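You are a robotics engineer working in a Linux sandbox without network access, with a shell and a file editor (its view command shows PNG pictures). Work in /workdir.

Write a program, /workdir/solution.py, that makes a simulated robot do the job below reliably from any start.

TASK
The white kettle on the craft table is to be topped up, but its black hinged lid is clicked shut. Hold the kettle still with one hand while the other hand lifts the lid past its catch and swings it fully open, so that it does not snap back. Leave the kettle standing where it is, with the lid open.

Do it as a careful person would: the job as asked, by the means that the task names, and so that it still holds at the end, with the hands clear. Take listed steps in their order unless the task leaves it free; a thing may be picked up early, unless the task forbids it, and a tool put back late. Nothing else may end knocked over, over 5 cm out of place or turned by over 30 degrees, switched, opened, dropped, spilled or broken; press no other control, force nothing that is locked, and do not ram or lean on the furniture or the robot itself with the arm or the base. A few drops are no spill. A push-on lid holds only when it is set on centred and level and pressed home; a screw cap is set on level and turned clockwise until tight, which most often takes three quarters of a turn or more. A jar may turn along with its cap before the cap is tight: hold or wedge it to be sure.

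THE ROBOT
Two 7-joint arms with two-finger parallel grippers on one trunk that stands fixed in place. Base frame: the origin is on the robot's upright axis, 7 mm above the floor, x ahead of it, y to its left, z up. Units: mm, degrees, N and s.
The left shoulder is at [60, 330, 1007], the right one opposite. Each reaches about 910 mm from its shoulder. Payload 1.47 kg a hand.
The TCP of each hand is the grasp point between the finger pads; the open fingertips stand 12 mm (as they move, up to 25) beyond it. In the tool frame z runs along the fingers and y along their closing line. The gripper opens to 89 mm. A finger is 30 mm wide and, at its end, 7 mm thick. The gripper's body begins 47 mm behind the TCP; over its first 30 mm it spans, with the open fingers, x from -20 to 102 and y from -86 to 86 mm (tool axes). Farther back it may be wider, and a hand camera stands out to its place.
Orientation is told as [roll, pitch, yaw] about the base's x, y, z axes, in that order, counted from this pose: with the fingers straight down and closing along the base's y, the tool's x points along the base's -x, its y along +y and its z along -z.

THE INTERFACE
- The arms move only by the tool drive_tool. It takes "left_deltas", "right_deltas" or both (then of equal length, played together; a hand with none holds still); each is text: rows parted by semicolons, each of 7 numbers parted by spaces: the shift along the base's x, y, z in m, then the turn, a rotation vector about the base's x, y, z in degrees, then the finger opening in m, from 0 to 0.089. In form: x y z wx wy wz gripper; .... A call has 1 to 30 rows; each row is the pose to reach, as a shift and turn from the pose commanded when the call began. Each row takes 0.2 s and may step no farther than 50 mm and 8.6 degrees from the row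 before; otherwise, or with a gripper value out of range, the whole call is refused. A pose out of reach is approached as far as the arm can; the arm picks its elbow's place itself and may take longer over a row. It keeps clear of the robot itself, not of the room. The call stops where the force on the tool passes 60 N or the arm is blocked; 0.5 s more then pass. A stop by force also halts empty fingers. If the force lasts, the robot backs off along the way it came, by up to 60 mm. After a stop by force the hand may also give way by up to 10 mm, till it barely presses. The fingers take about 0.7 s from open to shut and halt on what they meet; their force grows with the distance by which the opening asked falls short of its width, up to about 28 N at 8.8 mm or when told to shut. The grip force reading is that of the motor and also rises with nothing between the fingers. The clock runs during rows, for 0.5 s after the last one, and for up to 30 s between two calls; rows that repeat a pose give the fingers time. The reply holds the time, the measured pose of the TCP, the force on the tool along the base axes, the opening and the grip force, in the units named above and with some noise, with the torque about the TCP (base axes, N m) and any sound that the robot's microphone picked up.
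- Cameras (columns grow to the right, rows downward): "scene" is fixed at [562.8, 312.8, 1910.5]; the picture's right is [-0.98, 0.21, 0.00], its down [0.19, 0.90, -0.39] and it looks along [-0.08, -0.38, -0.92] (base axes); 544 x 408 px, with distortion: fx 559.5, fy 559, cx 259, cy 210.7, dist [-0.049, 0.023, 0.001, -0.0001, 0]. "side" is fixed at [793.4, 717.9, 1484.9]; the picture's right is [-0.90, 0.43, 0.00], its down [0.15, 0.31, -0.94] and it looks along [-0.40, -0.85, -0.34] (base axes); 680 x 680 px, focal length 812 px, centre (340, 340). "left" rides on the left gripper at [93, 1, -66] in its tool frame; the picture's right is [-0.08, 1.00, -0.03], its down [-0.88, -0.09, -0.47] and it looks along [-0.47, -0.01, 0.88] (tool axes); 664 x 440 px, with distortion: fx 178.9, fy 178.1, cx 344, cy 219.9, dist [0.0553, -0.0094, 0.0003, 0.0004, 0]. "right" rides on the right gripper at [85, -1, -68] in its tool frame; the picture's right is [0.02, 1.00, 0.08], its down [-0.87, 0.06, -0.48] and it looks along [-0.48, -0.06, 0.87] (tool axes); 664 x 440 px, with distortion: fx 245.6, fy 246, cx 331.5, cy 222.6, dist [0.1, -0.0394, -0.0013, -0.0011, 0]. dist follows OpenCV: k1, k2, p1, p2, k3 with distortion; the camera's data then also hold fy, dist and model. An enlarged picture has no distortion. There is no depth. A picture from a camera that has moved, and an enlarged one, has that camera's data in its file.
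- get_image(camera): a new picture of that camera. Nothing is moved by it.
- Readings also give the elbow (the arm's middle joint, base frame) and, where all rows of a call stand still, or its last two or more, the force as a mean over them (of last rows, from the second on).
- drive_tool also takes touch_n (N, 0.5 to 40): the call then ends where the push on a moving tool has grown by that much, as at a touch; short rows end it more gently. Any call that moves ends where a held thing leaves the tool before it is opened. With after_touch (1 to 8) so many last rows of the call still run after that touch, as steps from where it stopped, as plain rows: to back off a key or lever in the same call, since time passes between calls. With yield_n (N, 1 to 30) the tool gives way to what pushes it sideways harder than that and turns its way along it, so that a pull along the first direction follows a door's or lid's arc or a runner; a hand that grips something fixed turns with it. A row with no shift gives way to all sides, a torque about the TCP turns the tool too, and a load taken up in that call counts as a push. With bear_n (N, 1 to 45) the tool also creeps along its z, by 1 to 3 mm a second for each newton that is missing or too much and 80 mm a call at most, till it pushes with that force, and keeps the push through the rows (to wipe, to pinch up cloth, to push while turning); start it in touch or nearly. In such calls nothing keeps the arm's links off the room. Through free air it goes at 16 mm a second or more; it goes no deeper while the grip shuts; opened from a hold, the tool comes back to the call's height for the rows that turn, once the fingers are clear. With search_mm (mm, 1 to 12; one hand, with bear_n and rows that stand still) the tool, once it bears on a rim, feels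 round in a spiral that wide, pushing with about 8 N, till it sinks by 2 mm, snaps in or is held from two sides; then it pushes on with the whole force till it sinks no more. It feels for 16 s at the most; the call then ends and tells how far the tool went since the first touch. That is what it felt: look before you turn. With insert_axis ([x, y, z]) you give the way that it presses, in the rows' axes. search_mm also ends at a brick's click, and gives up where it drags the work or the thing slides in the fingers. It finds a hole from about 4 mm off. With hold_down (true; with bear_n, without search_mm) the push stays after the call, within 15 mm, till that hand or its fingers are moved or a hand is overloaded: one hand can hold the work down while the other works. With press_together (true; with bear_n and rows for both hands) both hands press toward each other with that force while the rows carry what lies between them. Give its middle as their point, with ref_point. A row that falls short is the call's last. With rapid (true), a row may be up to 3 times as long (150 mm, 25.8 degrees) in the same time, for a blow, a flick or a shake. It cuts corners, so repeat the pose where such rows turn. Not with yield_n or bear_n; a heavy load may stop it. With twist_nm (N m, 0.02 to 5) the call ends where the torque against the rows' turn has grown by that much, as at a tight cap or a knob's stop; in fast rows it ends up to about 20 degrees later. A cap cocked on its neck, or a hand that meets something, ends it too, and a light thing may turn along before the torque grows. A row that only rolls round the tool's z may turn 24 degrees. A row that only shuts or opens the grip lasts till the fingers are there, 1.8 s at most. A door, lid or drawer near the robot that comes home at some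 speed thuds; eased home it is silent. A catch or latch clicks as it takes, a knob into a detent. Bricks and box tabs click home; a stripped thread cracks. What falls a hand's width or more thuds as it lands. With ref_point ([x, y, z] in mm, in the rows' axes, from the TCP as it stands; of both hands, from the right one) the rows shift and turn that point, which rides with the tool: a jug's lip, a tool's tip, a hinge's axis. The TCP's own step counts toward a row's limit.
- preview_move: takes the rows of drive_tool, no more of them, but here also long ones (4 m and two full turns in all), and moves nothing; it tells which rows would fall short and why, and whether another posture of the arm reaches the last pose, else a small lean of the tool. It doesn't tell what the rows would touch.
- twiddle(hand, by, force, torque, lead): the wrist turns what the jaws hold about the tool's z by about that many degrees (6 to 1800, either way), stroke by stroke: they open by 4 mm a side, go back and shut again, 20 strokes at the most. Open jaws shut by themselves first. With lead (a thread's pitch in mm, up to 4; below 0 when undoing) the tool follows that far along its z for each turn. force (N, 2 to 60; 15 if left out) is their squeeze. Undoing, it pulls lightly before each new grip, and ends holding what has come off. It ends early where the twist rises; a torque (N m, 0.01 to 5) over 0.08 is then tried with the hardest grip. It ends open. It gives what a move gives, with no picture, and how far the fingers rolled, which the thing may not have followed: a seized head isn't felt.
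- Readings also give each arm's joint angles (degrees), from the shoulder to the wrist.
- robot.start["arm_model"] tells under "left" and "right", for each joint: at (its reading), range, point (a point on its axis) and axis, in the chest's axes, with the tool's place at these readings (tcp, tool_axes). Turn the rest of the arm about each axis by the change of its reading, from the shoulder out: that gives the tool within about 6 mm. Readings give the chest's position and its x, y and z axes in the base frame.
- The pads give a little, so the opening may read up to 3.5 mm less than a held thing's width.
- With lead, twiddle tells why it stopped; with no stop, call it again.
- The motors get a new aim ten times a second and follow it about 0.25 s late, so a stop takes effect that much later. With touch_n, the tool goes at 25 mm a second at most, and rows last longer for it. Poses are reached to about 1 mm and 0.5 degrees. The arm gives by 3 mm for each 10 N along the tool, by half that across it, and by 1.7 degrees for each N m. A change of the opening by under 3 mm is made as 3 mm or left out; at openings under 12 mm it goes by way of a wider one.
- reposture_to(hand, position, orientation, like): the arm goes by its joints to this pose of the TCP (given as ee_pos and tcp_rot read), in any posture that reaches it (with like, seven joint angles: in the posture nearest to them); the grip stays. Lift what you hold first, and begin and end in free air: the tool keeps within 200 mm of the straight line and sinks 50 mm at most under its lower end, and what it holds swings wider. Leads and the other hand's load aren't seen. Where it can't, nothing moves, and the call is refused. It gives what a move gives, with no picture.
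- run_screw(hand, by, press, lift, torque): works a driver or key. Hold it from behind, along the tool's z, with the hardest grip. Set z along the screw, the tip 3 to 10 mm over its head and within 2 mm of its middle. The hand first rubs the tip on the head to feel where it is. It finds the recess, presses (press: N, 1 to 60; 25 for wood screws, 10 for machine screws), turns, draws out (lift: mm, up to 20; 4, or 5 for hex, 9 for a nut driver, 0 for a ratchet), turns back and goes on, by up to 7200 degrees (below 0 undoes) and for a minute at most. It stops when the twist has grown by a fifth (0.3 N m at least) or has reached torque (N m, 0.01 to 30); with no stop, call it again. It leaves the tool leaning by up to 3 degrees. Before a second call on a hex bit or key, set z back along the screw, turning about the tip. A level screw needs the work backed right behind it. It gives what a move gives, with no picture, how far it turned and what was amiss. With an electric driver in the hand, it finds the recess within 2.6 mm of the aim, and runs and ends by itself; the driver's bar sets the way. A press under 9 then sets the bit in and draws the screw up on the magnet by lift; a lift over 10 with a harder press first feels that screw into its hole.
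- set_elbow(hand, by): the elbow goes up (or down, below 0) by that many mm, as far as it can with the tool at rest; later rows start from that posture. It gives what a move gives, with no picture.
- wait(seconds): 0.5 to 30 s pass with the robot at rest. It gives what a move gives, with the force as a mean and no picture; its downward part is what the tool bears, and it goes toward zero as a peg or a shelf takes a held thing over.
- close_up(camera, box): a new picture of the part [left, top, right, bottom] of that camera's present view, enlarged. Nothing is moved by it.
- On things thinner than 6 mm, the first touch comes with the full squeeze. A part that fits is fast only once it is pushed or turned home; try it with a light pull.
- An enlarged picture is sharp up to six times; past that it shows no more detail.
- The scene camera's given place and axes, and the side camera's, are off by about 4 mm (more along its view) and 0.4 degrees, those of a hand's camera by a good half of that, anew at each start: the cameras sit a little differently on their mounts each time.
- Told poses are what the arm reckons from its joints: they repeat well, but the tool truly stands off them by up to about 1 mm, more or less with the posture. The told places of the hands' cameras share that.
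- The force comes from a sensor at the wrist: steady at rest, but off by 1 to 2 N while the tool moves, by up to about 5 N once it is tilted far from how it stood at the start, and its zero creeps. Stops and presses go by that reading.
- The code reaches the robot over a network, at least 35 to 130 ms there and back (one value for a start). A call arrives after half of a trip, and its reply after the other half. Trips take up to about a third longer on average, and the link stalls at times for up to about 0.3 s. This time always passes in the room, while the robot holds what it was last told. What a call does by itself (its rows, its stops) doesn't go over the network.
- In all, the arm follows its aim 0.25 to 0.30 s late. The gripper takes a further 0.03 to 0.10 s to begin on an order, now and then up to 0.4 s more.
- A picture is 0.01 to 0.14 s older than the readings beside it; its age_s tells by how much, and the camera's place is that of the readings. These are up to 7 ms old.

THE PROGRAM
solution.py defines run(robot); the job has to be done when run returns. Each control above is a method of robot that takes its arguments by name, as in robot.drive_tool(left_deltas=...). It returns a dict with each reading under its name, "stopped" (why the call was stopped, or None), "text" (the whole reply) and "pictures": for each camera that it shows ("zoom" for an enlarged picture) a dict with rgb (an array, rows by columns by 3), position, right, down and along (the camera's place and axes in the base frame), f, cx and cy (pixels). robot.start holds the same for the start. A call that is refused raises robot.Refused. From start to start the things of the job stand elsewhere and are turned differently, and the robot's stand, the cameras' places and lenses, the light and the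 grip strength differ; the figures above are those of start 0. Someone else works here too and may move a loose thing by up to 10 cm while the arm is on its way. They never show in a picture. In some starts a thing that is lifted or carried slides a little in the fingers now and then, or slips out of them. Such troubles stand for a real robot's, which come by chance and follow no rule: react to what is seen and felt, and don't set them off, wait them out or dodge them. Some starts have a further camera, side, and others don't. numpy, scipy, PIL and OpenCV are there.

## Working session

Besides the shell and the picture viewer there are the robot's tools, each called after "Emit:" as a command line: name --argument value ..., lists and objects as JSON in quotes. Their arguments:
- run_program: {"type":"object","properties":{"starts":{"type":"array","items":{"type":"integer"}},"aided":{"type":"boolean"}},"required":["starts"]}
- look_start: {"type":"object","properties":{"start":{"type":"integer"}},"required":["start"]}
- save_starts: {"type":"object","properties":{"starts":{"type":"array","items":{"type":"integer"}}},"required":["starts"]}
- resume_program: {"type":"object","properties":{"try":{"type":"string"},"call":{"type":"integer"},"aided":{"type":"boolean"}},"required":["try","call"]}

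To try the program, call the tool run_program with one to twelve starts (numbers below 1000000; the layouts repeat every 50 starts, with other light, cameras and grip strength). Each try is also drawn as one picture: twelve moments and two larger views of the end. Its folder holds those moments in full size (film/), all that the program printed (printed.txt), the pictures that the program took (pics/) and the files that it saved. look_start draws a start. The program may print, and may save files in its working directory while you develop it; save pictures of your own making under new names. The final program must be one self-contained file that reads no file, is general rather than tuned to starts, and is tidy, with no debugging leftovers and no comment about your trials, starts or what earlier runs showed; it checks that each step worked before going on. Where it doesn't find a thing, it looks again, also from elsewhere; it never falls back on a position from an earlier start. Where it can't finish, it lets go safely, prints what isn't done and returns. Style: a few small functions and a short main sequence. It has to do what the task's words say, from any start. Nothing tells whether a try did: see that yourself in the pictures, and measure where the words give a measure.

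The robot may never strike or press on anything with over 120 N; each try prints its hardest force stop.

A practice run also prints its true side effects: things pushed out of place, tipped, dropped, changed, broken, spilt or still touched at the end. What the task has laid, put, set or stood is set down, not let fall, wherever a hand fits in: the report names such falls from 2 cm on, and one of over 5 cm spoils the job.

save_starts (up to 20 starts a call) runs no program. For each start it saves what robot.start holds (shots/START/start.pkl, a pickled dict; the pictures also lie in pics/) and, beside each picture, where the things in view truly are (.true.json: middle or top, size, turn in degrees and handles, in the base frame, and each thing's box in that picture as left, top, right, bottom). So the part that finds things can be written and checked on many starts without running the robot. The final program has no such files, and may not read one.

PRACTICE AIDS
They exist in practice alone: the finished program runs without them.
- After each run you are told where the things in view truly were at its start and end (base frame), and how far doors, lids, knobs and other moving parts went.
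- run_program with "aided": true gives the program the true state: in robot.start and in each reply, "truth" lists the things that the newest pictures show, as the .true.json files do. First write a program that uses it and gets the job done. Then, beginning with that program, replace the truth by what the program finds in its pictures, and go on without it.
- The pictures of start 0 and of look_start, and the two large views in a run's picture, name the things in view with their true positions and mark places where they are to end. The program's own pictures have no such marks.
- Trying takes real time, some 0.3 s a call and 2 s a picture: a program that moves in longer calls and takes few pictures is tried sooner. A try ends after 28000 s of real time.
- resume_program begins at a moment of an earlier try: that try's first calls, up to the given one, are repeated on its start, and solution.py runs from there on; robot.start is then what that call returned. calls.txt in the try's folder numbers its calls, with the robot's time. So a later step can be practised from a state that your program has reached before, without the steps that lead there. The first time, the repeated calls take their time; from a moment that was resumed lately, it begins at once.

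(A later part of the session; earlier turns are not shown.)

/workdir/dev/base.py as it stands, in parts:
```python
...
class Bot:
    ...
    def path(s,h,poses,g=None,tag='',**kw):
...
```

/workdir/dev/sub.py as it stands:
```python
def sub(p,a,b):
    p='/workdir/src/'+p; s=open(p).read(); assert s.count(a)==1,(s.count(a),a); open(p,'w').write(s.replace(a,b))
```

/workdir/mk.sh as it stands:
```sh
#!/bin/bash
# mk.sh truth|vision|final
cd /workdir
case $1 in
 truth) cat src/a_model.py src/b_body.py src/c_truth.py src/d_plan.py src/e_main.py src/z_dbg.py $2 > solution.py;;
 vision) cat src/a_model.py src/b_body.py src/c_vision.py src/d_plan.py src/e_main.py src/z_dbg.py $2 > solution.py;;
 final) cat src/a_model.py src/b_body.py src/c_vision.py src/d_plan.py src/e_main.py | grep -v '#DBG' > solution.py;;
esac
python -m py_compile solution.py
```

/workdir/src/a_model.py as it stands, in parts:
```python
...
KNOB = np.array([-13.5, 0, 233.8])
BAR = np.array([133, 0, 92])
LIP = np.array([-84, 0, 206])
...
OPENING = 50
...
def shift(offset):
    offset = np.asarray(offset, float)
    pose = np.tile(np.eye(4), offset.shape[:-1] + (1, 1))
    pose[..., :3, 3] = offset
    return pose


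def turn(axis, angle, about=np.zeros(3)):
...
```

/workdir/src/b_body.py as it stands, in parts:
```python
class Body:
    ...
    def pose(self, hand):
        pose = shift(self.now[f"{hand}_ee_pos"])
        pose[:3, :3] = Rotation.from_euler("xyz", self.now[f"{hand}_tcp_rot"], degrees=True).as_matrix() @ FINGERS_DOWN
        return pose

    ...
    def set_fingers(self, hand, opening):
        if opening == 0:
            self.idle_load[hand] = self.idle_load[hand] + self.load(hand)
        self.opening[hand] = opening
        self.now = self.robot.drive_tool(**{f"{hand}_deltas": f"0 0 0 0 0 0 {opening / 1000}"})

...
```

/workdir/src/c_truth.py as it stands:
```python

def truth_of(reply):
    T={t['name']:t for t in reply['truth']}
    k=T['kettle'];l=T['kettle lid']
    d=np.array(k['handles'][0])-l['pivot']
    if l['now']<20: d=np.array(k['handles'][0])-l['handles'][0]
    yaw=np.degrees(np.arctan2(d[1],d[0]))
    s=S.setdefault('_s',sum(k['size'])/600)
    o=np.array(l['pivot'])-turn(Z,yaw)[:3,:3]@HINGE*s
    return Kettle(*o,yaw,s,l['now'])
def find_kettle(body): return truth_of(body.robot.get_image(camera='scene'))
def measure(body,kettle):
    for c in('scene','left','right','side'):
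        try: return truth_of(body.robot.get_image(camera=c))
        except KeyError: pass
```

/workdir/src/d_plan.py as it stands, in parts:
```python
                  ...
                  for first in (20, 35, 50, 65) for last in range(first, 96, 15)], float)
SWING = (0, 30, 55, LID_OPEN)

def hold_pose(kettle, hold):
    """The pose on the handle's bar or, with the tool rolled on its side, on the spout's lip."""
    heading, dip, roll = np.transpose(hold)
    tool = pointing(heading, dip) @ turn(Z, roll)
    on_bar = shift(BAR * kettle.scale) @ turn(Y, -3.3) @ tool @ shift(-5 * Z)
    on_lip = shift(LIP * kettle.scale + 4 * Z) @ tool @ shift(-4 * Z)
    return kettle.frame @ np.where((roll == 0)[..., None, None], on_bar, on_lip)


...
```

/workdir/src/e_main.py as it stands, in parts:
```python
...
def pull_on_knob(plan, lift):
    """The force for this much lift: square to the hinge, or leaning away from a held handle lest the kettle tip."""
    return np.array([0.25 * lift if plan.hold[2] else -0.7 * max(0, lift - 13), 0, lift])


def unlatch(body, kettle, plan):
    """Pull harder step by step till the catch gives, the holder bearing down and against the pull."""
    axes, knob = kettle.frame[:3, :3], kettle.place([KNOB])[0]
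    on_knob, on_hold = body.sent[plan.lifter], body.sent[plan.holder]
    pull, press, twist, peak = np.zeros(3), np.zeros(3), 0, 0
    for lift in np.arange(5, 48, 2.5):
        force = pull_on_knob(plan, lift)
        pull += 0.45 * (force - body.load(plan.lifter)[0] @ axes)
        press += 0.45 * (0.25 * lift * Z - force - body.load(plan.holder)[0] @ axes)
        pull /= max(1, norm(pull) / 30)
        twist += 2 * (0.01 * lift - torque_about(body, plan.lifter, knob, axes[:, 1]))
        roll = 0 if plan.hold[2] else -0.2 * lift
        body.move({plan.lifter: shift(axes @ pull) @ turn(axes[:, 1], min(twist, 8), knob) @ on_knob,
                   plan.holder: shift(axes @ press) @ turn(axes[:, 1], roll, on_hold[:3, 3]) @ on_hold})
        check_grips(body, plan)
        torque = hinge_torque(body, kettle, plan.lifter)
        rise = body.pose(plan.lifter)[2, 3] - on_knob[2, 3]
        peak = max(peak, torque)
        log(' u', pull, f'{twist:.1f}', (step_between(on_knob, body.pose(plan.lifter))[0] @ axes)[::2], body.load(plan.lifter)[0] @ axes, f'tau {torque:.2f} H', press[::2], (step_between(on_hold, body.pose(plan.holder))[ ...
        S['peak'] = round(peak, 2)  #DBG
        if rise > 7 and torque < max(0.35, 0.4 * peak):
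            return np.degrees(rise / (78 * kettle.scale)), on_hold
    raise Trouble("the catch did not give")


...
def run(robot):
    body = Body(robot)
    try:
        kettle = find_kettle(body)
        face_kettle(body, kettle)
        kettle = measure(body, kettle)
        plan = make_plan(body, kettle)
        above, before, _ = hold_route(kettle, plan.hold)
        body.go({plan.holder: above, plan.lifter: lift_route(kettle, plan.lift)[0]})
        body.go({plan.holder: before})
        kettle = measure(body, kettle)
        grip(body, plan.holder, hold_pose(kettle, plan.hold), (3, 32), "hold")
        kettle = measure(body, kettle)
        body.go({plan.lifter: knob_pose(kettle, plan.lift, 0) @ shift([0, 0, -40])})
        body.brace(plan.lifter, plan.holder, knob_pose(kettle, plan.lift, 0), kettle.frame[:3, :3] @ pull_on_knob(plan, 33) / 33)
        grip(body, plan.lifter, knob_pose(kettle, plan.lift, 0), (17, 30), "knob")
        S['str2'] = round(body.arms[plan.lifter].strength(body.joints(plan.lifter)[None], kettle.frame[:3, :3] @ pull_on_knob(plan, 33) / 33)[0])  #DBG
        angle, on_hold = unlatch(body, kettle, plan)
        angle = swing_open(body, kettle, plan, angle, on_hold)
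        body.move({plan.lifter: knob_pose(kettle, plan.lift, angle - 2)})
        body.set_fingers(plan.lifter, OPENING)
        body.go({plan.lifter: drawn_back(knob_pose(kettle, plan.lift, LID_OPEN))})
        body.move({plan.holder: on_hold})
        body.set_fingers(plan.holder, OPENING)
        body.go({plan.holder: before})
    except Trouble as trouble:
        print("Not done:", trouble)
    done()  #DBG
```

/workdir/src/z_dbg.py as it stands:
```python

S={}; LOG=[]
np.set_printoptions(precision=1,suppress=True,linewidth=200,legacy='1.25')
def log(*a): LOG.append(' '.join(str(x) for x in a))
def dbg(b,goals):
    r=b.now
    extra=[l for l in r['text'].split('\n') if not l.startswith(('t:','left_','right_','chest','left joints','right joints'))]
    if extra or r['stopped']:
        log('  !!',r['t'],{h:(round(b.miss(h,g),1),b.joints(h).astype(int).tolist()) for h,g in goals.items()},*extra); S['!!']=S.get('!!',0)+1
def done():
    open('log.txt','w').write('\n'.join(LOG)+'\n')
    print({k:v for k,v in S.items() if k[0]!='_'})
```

```bash
cd /workdir && for s in 6; do echo == $s; tr -s ' ' < runs/022_start$s/log.txt | grep -v '^ s \|^posture' | cut -c1-220; done
```

```text
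== 6
grip hold 20.8 26.8 [ 1.6 -1.3 -0.5] [ 0.9 -0.2 0.4]
side -1 [23 23 23 23 22 23 23 23 23 24 24 25 25 25 25 25 25 25 25 25 25 25 25 25 25] 298 11
side 1 [23 24 24 25 26 28 30 32 36 32 28 24 21 18 16 14 13 13] 234 8
grip knob 21.6 26.7 [-2.9 0. -0.1] [-0.3 -0.7 -0.1]
 u [-0.8 1. 2.3] 0.0 [-0.5 0.2] [0.9 1.7 3.9] tau 0.30 H [ 0.3 -0.3] [-0.1 0.2] [-0.8 1.2 -3.4] -0.23 21.6 20.8
 u [-1.2 0.3 3.9] 0.2 [-0.1 0.4] [-0.9 0. 10. ] tau 0.83 H [ 0.6 -1.3] [0.2 0.2] [ 1.1 -1.1 -4.1] -0.44 21.6 20.8
 u [-0.8 0.3 3.9] 0.0 [-0.9 0.3] [-1.5 0.2 10.8] tau 0.83 H [ 0.1 -2.8] [-0.7 0.3] [ 0.7 0.9 -5.8] -0.70 21.6 20.8
 u [-0.1 0.2 4.7] 0.0 [-0.8 0.3] [ 0.2 -1. 12.4] tau 0.92 H [-0.2 -4.4] [-0.7 0.3] [-2.8 1. -9.8] -0.89 21.6 20.8
 u [-0.8 0.6 5.9] 0.2 [-0.2 0.6] [-0.9 -0.8 14.3] tau 0.98 H [ 1.7 -5.1] [-0.4 0.2] [ 1.1 -1.1 -10.8] -1.00 21.6 20.8
 u [-1.8 1. 7.3] 0.5 [0.5 0.8] [-2.5 -0.5 16.6] tau 1.26 H [ 2.6 -6.1] [-0. -0.1] [ 2.4 -0. -12.2] -1.10 21.6 21.2
 u [-2.9 1.2 8.8] 0.6 [0.6 0.8] [-3.9 -1.5 18.1] tau 1.28 H [ 3.7 -7.4] [-0. -0.1] [ 3.9 -0.1 -13.8] -1.26 21.6 21.2
 u [-4.1 1.9 10.8] 0.8 [0.6 0.9] [-4.3 -1. 20.1] tau 1.37 H [ 5. -8.8] [-0. -0.1] [ 4.9 0.4 -14.8] -1.38 21.6 21.2
 u [-6. 2.3 13. ] 1.1 [1.4 1.5] [-6.9 -0.8 22.4] tau 1.45 H [ 6.6 -10.6] [ 0.5 -0.3] [ 7.3 0.6 -17.7] -1.37 21.6 21.2
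 u [-7.5 2.7 15.3] 1.5 [2.5 1.8] [-7.8 -0.5 24.6] tau 1.60 H [ 7.9 -11.9] [ 0.8 -0.5] [ 7. 1. -19.2] -1.40 21.6 21.6
 u [-9.3 2.9 17.7] 2.0 [2.9 1.9] [-9.8 -1. 26.5] tau 1.63 H [ 10. -13.4] [ 1.4 -0.5] [ 11.1 -0.5 -21.1] -1.47 21.6 22.0
 u [-11. 3.4 20.4] 2.5 [3.7 2.4] [-11.8 -1.5 29.5] tau 1.77 H [ 11.2 -14.8] [ 1.7 -0.7] [ 12.3 0.3 -24.2] -1.53 21.6 22.0
 u [-12.6 4.1 22.9] 3.2 [4.5 2.9] [-12.9 0.3 31.8] tau 1.81 H [ 12.6 -15.8] [ 2. -0.8] [ 13.6 0.4 -26. ] -1.63 21.6 22.0
 u [-14.6 3.9 25.5] 4.2 [4.8 2.9] [-14.5 -1. 34. ] tau 1.84 H [ 14.2 -16.7] [ 2.1 -0.9] [ 14.5 1.1 -28.2] -1.66 21.6 22.4
 u [-15.1 4. 25.6] 5.3 [5.2 2.8] [-16.2 -1. 33.9] tau 1.79 H [ 16.2 -17.5] [ 3.1 -0.5] [ 17.8 0.7 -29.7] -1.63 21.6 22.4
 u [-14.9 3.9 25.8] 6.5 [6.3 3. ] [-16.4 -0.3 34.6] tau 1.81 H [ 17.5 -18.5] [ 3.7 -0.6] [ 17.5 0.7 -31.5] -1.68 21.6 22.4
 u [-14.9 3.4 25.8] 7.9 [7.4 2.9] [-17.2 -0.4 34.3] tau 1.72 H [ 19.7 -19.5] [ 5.2 -0.3] [ 19.5 0.8 -33.2] -1.77 21.6 22.4
 u [-14.8 2.9 26. ] 9.3 [8.4 3. ] [-18. -0. 34.3] tau 1.61 H [ 21.8 -20.6] [ 6.1 -0.4] [ 21.2 0.4 -34.5] -1.82 21.6 22.8
```

```bash
cd /workdir && cat > dev/x2.py <<'E'
HOLDS=HOLDS[HOLDS[:,2]!=0]
E
./mk.sh truth dev/x2.py
```

```text
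(no output)
```

Emit:
run_program --starts '[6,16,29]' --aided true

```text
start 6: the program ran to its end; ended at 59 s after 51 calls; force stops 0; side effects: none; picture: runs/023_start6/film.png
truly, at the start (base frame, mm): kettle middle [616.0, -127.0, 892.0], turned -127.0 degrees; kettle lid middle [632.0, -107.0, 985.0], turned to -0.0 degrees (shut 0.0, open 82.0); kettle switch middle [532.0, -91.0, 822.0], turned to -0.0 degrees (shut 0.0, open 14.0)
truly, at the end (base frame, mm): kettle middle [618.0, -128.0, 892.0], turned -127.0 degrees; kettle lid middle [607.0, -144.0, 1038.0], turned to 82.0 degrees (shut 0.0, open 82.0); kettle switch middle [534.0, -92.0, 822.0], turned to 0.0 degrees (shut 0.0, open 14.0); wide flat glue brush middle [863.0, -90.0, 808.0], turned 23.0 degrees; dark blue felt squeegee middle [837.0, -410.0, 804.0], turned -132.0 degrees; short speckled paper offcut middle [917.0, 318.0, 802.0], its own corners [[959.0, 290.0, 802.0], [891.0, 345.0, 802.0], [875.0, 345.0, 802.0], [953.0, 281.0, 802.0]], 100% lying open; papered cheese box lid middle [1066.0, 51.0, 816.0], turned -95.0 degrees; round paint brush middle [872.0, -329.0, 809.0], turned -21.0 degrees; sanding sponge middle [998.0, 264.0, 814.0]; clear glue cup middle [1009.0, -212.0, 830.0], turned -125.0 degrees; paint stir stick middle [948.0, -257.0, 804.0], turned -105.0 degrees
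truly, parts that move: kettle lid turns from 0 (shut) to 82 (open) degrees: -0 at the start, -0 to 82 on the way, 82 at the end; kettle switch turns from 0 (shut) to 14 (open) degrees: -0 at the start, -0 to -0 on the way, 0 at the end
{'plan': 'l[ 30 20 -90][180 65 65]c44(38, 39)', 'whold': (7.6, 27.0), 'str': 43, 'wknob': (22.0, 26.4), 'str2': 41, 'peak': 2.17, 'stop': 84.0}

start 16: the program ran to its end; ended at 70 s after 53 calls; force stops 0; side effects: none; picture: runs/023_start16/film.png
truly, at the start (base frame, mm): kettle middle [627.0, -106.0, 927.0], turned -33.0 degrees; kettle lid middle [605.0, -91.0, 1024.0], turned to -0.0 degrees (shut 0.0, open 82.0)
truly, at the end (base frame, mm): kettle middle [627.0, -107.0, 927.0], turned -34.0 degrees; kettle lid middle [644.0, -118.0, 1079.0], turned to 81.8 degrees (shut 0.0, open 82.0); kettle switch middle [595.0, -197.0, 855.0], turned to 0.0 degrees (shut 0.0, open 14.0); dark blue felt squeegee middle [880.0, -179.0, 836.0], turned -152.0 degrees; round paint brush middle [918.0, -105.0, 840.0], turned -11.0 degrees; heat tool plug middle [892.0, -564.0, 902.0], turned -175.0 degrees; wide flat glue brush middle [793.0, 237.0, 839.0], turned -11.0 degrees; craft heat tool middle [981.0, -371.0, 858.0], turned -175.0 degrees
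truly, parts that move: kettle lid turns from 0 (shut) to 82 (open) degrees: -0 at the start, -0 to 82 on the way, 81.8 at the end; kettle switch turns from 0 (shut) to 14 (open) degrees: -0 at the start, -0 to -0 on the way, 0 at the end
{'plan': 'l[-20 20 -90][105 20 20]c42(38, 23)', 'whold': (8.7, 27.8), 'str': 40, 'wknob': (22.8, 27.7), 'str2': 44, 'peak': 2.15, 'stop': 84.0}

start 29: the program ran to its end; ended at 62 s after 50 calls; force stops 0; side effects: none; picture: runs/023_start29/film.png
truly, at the start (base frame, mm): kettle middle [639.0, -49.0, 977.0], turned 90.0 degrees; kettle lid middle [638.0, -78.0, 1081.0], turned to -0.0 degrees (shut 0.0, open 82.0)
truly, at the end (base frame, mm): kettle middle [639.0, -51.0, 977.0], turned 90.0 degrees; kettle lid middle [638.0, -28.0, 1140.0], turned to 82.0 degrees (shut 0.0, open 82.0); kettle switch middle [738.0, -26.0, 899.0], turned to 0.0 degrees (shut 0.0, open 14.0); dark blue felt squeegee middle [818.0, -354.0, 879.0], turned -66.0 degrees; wide flat glue brush middle [821.0, 84.0, 883.0], turned -10.0 degrees; paint stir stick middle [972.0, -175.0, 878.0], turned -96.0 degrees
truly, parts that move: kettle lid turns from 0 (shut) to 82 (open) degrees: -0 at the start, -0 to 82 on the way, 82 at the end; kettle switch turns from 0 (shut) to 14 (open) degrees: -0 at the start, -0 to -0 on the way, 0 at the end
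{'plan': 'r[10 30 90][210 50 50]c3(38, 42)', 'whold': (7.6, 28.2), 'str': 41, 'wknob': (24.3, 28.0), 'str2': 42, 'peak': 2.09, 'stop': 86.0}
```

```bash
cd /workdir && for s in 6; do echo == $s; tr -s ' ' < runs/023_start$s/log.txt | grep -v '^ s \|^posture' | cut -c1-220; done
```

```text
== 6
grip hold 7.6 27.0 [ 0. -0.8 -0.6] [ 0.6 -1.1 -0.5]
side -1 [26 27 27 27 28 29 30 31 33 36 40 45 39 33 29 25 23 21 21 21 23] 225 11
side 1 [26 26 26 26 26 26 27 27 27 28 29 30 32 34 38 43 37 30 26 22 20 19 18 19] 302 15
grip knob 22.0 26.4 [-1.2 1.4 -1.9] [ 0.3 0.6 -0.7]
 u [0.7 0.8 3.1] 0.3 [0.6 1. ] [ 2.5 -2.5 2.1] tau 0.11 H [-0.9 -1.6] [-0.1 -0.6] [-1. 2.3 -0.4] 0.12 22.0 7.2
 u [0.5 2. 5.5] 0.6 [-0.4 0.9] [1. 0.5 7.9] tau 0.64 H [-1.3 -4. ] [-0.8 -1.2] [-0.9 -1.2 -3.4] 0.24 22.0 7.2
 u [1.2 1.7 6.5] 0.7 [0.4 1.1] [ 2.4 0.2 12.3] tau 0.89 H [-2. -5.8] [-0.5 -0.7] [-1.6 -0. -6.2] 0.23 22.0 7.2
 u [1.5 1.6 6.6] 1.0 [0.6 1.2] [ 3.3 -0.1 13.2] tau 1.02 H [-2.6 -7.3] [-0.4 -0.6] [-2.4 0.5 -7. ] 0.21 22.0 7.2
 u [1.7 1.7 7.4] 1.2 [0.1 0.9] [ 3.3 -0.1 15.6] tau 1.16 H [-3.2 -9.2] [-0.8 -1.1] [-2.6 0.3 -9. ] 0.32 22.0 7.2
 u [2.2 1.7 8.2] 1.5 [1.5 0.1] [ 5.1 -1.7 17.2] tau 1.34 H [ -4. -11.] [ 0.9 -2.2] [ -4.4 1.6 -10.7] 0.52 22.0 7.2
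 u [2.1 2.5 9.5] 1.8 [ 1.2 -0.1] [ 3.9 0.5 18.5] tau 1.40 H [ -4.3 -13. ] [ 0.2 -2.6] [ -3.7 -0.1 -12.1] 0.59 22.0 7.2
 u [ 2.9 2.3 11.3] 2.2 [ 1.6 -0.1] [ 6.1 -0.9 22.2] tau 1.62 H [ -5.1 -15.1] [ 0.6 -2.7] [ -5.2 1. -14.9] 0.58 22.0 7.2
 u [ 3. 2.7 12.6] 2.7 [ 1.8 -0.1] [ 4.9 -0.8 23.3] tau 1.68 H [ -5.6 -16.9] [ 0.5 -2.7] [ -5.6 0.1 -15.7] 0.59 22.0 7.2
 u [ 3.9 3. 14.4] 3.3 [2.6 0.2] [ 6.7 -1.4 25.7] tau 1.89 H [ -6.2 -19.1] [ 1.1 -2.9] [ -6.5 1.7 -18. ] 0.57 22.0 7.2
 u [ 4.2 3.6 16.4] 4.0 [2.6 0.5] [ 7.8 -1.1 28.3] tau 2.10 H [ -6.7 -21.1] [ 1. -2.9] [ -7.7 1.9 -21.2] 0.71 22.0 7.2
 u [ 4.4 4.1 18.3] 4.6 [2.6 0.6] [ 7.8 -0.5 29.6] tau 2.17 H [ -6.9 -22.5] [ 0.8 -2.9] [ -7.6 0.7 -22.1] 0.77 22.0 7.2
 u [ 4.8 4.4 20.7] 5.4 [ 6.2 22.3] [-3.5 5.1 3.4] tau 0.01 H [ -7.4 -24.4] [-4. -2.8] [ -2. -6.8 -23.2] 0.97 22.0 7.6
```

```bash
cd /workdir && python - <<'E'
import sys; sys.path.insert(0,'dev')
from sub import sub
sub('d_plan.py','''    on_bar = shift(BAR * kettle.scale) @ turn(Y, -3.3) @ tool @ shift(-5 * Z)''','''    skew = turn(Z, -SKEW * np.sign(180 - heading))
    on_bar = shift(BAR * kettle.scale) @ tool @ skew @ shift(-3 * Z)''')
sub('d_plan.py','''SWING = (''','''SKEW = 40
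SWING = (''')
sub('a_model.py','[133, 0, 92]','[132, 0, 108]')
sub('e_main.py','''        roll = 0 if plan.hold[2] else -0.2 * lift
''','''        if not plan.hold[2]:
            lean = (body.pose(plan.lifter) - on_knob - body.pose(plan.holder) + on_hold)[:3, 3] @ axes[:, 0]
            roll -= np.clip(0.5 + 0.4 * lean, 0, 2)
''')
sub('e_main.py','-0.7 * max(0, lift - 13)','-0.3 * max(0, lift - 20)')
sub('e_main.py',"f'{twist:.1f}'","f'{twist:.1f} {roll:.1f}'")
sub('e_main.py','''        above, before, _ =''','''        body.opening[plan.holder] = 36 if plan.hold[2] else 80
        above, before, _ =''')
sub('e_main.py','(3, 32), "hold"','(3, 70), "hold"')
sub('e_main.py','body.set_fingers(plan.holder, OPENING)','body.set_fingers(plan.holder, 36 if plan.hold[2] else 80)')
E
./mk.sh truth
```

```text
(no output)
```

Emit:
run_program --starts '[6]' --aided true

```text
start 6: the program crashed; ended at 30 s after 20 calls; force stops 0; side effects: kettle lid is still touched; kettle is still touched; picture: runs/024_start6/film.png
truly, at the start (base frame, mm): kettle middle [616.0, -127.0, 892.0], turned -127.0 degrees; kettle lid middle [632.0, -107.0, 985.0], turned to -0.0 degrees (shut 0.0, open 82.0); kettle switch middle [532.0, -91.0, 822.0], turned to -0.0 degrees (shut 0.0, open 14.0)
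truly, at the end (base frame, mm): kettle middle [616.0, -127.0, 892.0], turned -127.0 degrees; kettle lid middle [631.0, -106.0, 985.0], turned to 0.0 degrees (shut 0.0, open 82.0); kettle switch middle [531.0, -91.0, 822.0], turned to 0.0 degrees (shut 0.0, open 14.0); wide flat glue brush middle [863.0, -90.0, 808.0], turned 23.0 degrees; dark blue felt squeegee middle [837.0, -410.0, 804.0], turned -132.0 degrees; round paint brush middle [872.0, -329.0, 809.0], turned -21.0 degrees; paint stir stick middle [948.0, -257.0, 804.0], turned -105.0 degrees; steel teaspoon middle [958.0, -342.0, 868.0], turned -121.0 degrees; white tea mug middle [982.0, -332.0, 856.0], turned -107.0 degrees; clear glue cup middle [1009.0, -212.0, 830.0], turned -125.0 degrees
truly, parts that move: kettle lid turns from 0 (shut) to 82 (open) degrees: -0 at the start, -0 to -0 on the way, 0 at the end; kettle switch turns from 0 (shut) to 14 (open) degrees: -0 at the start, -0 to -0 on the way, 0 at the end; heat tool switch slides from 0 (shut) to 8 (open) mm: 0 at the start, 0 to 0 on the way, 0 at the end
Traceback (most recent call last):
  File "solution.py", line 504, in run
    angle, on_hold = unlatch(body, kettle, plan)
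                     ~~~~~~~^^^^^^^^^^^^^^^^^^^^
  File "solution.py", line 457, in unlatch
    roll -= np.clip(0.5 + 0.4 * lean, 0, 2)
    ^^^^
UnboundLocalError: cannot access local variable 'roll' where it is not associated with a value
```

```bash
cd /workdir && for s in 6; do echo == $s; tr -s ' ' < runs/024_start$s/log.txt | grep -v '^ s \|^posture' | cut -c1-220; done
```

```text
== 6bash: runs/024_start6/log.txt: No such file or directory
```

```bash
cd /workdir && sed -i 's/pull, press, twist, peak = np.zeros(3), np.zeros(3), 0, 0/pull, press, twist, roll, peak = np.zeros(3), np.zeros(3), 0, 0, 0/' src/e_main.py && ./mk.sh truth
```

```text
(no output)
```

Emit:
run_program --starts '[6]' --aided true

```text
start 6: the program ran to its end; ended at 60 s after 51 calls; force stops 0; side effects: none; picture: runs/025_start6/film.png
truly, at the start (base frame, mm): kettle middle [616.0, -127.0, 892.0], turned -127.0 degrees; kettle lid middle [632.0, -107.0, 985.0], turned to -0.0 degrees (shut 0.0, open 82.0); kettle switch middle [532.0, -91.0, 822.0], turned to -0.0 degrees (shut 0.0, open 14.0)
truly, at the end (base frame, mm): kettle middle [618.0, -128.0, 892.0], turned -129.0 degrees; kettle lid middle [606.0, -144.0, 1038.0], turned to 81.7 degrees (shut 0.0, open 82.0); kettle switch middle [535.0, -89.0, 822.0], turned to 0.0 degrees (shut 0.0, open 14.0); dark blue felt squeegee middle [837.0, -410.0, 804.0], turned -132.0 degrees; round paint brush middle [872.0, -329.0, 809.0], turned -21.0 degrees; wide flat glue brush middle [863.0, -90.0, 808.0], turned 23.0 degrees; paint stir stick middle [948.0, -257.0, 804.0], turned -105.0 degrees; steel teaspoon middle [958.0, -342.0, 868.0], turned -121.0 degrees; white tea mug middle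 [982.0, -332.0, 856.0], turned -107.0 degrees; clear glue cup middle [1009.0, -212.0, 830.0], turned -125.0 degrees; craft heat tool middle [886.0, -592.0, 826.0], turned 175.0 degrees; heat tool switch middle [907.0, -594.0, 854.0], slid to 0.0 (shut 0.0, open 8.0)
truly, parts that move: kettle lid turns from 0 (shut) to 82 (open) degrees: -0 at the start, -0 to 82 on the way, 81.7 at the end; kettle switch turns from 0 (shut) to 14 (open) degrees: -0 at the start, -0 to -0 on the way, 0 at the end; heat tool switch slides from 0 (shut) to 8 (open) mm: 0 at the start, 0 to 0 on the way, 0 at the end
{'plan': 'r[240  5  0][45 35 35]c43(31, 64)', 'whold': (46.4, 24.6), 'str': 38, 'wknob': (21.6, 26.1), 'str2': 37, 'peak': 2.02, 'stop': 84.0}
```

```bash
cd /workdir && for s in 6; do echo == $s; tr -s ' ' < runs/025_start$s/log.txt | grep -v '^posture' | cut -c1-220; done
```

```text
== 6
grip hold 46.4 24.6 [ 1.2 0.7 -0.1] [ 0.6 -0.5 -0.3]
side -1 [23 23 23 23 23 23 24 25 26 27 29 31 34 37 32 27 24 21 19 17 15] 368 13
side 1 [23 24 25 26 28 30 33 35 37 38 37 32 28 25 24 23] 253 9
grip knob 21.6 26.1 [-2.9 1.4 -0.5] [ 0.2 -0.4 0.4]
 u [-0.3 1.4 2.5] 0.2 -0.2 [-0.8 0.7] [0.1 2.2 3.1] tau 0.10 H [ 0.7 -1.7] [0.1 0.3] [-0.9 -0.9 -3.7] -0.70 21.6 46.4
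 u [-0.3 0.4 4.5] 0.6 -0.4 [-0.1 0.9] [ 0.9 -0.2 9.4] tau 0.86 H [ 1.1 -2.6] [0.3 0. ] [-1.4 0.7 -5.6] -0.84 21.6 46.4
 u [-0.7 0.5 4.7] 0.4 -0.8 [0. 0.8] [-0.8 0.1 11.9] tau 0.74 H [ 1.7 -3.4] [0.3 0. ] [ 1.1 0.3 -7.5] -0.97 21.6 46.4
 u [-0.4 0.5 5. ] 0.8 -1.1 [-0.3 0.8] [ 0. 0. 13.3] tau 1.21 H [ 1.2 -4.3] [0. 0.1] [-0.7 0.3 -7.3] -1.14 21.6 46.4
 u [-0.4 0.5 5.8] 0.5 -1.5 [0.2 1. ] [ 0.5 -0.6 14.5] tau 1.04 H [ 1.6 -6. ] [0.2 0. ] [ -0.3 0.5 -10.2] -1.21 21.6 46.4
 u [-0.6 0.8 7.1] 0.8 -2.0 [-0.3 0.8] [-0.6 0.6 15.3] tau 1.00 H [ 1.7 -7.3] [0. 0.] [ -0.5 -0.6 -14.2] -1.37 21.6 46.4
 u [-0.3 0.5 9.2] 1.2 -2.4 [0.4 1.2] [-0. -1.1 19.5] tau 1.48 H [ 1.9 -7.7] [ 0.2 -0.1] [ -1.7 0.2 -13.4] -1.78 21.6 46.4
 u [-0.7 1. 10.6] 1.4 -2.9 [0.7 1.7] [-1.1 -0.9 20.6] tau 1.49 H [ 3. -9.3] [0.2 0. ] [ 0.5 0.4 -15.4] -2.03 21.6 46.4
 u [-0.9 1.4 12.6] 1.7 -3.6 [1. 1.9] [-0.3 -0.8 23. ] tau 1.69 H [ 3.5 -10.8] [ 0.1 -0.3] [ -0.7 0.7 -18. ] -2.35 21.6 46.4
 u [-1.8 1.8 14.6] 2.0 -4.5 [1.3 1.9] [-1.6 -0.7 25.3] tau 1.77 H [ 4.8 -12. ] [ 0.4 -0.3] [ 2.4 -0. -19.4] -2.55 21.6 46.4
 u [-2.4 2.1 16.7] 2.5 -5.4 [1. 1.8] [-1.9 -0.3 27.9] tau 1.91 H [ 5.1 -13.4] [ 0.1 -0.1] [ 0.8 0.8 -23.5] -2.75 21.6 46.4
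 u [-3.2 2.3 18.8] 3.1 -6.2 [1.3 1.8] [-3. -0.9 30. ] tau 2.02 H [ 6.4 -13.7] [0.6 0.5] [ 2.7 0.8 -22.8] -2.92 21.6 46.8
 u [-3.9 2.7 21. ] 3.7 -7.0 [1.4 3.9] [-3.6 4.9 21.3] tau 1.32 H [ 7.2 -15.3] [0.4 0.5] [ 6. 0.8 -27.4] -2.66 21.6 47.2
 u [-4.6 0.4 28.3] 4.6 -7.9 [ 8.8 25.5] [-12. 0.3 12.8] tau -0.09 H [ 6.9 -15.6] [-1.6 1.8] [ 8.9 0.6 -27.3] -2.83 21.2 47.2
 s 26 -0.07 [-3.7 -3.3 -3.7] [ 3.3 2.1 -1.4] 21.6
 s 38 0.08 [-3.5 -1.6 -1.6] [ 3.7 1.3 -3. ] 21.6
 s 50 0.26 [-3.7 -2.1 0.6] [ 3.5 1.7 -3.9] 21.6
 s 62 0.30 [-3.2 -2.1 0.5] [ 2.9 1.7 -4.8] 21.6
 s 72 0.38 [-3.6 -2. 1. ] [ 3.1 1.6 -5.5] 21.6
 s 74 0.30 [-3.9 -2. 0.9] [ 3.1 2. -5.2] 21.6
 s 76 0.37 [-3. -2.4 0.4] [ 3.4 1.7 -5.5] 21.6
 s 78 0.54 [-2.6 -2.8 1.4] [ 2.2 2.7 -4. ] 21.6
 s 80 0.71 [-0.9 -2.8 2.1] [ 1.3 3.3 -3.2] 21.6
 s 82 0.67 [ 1.5 -1.9 3.5] [ 0.5 3. -1.6] 21.6
 s 84 1.04 [ 3. -1.9 6.7] [-0.5 2.9 -1.2] 21.6
```

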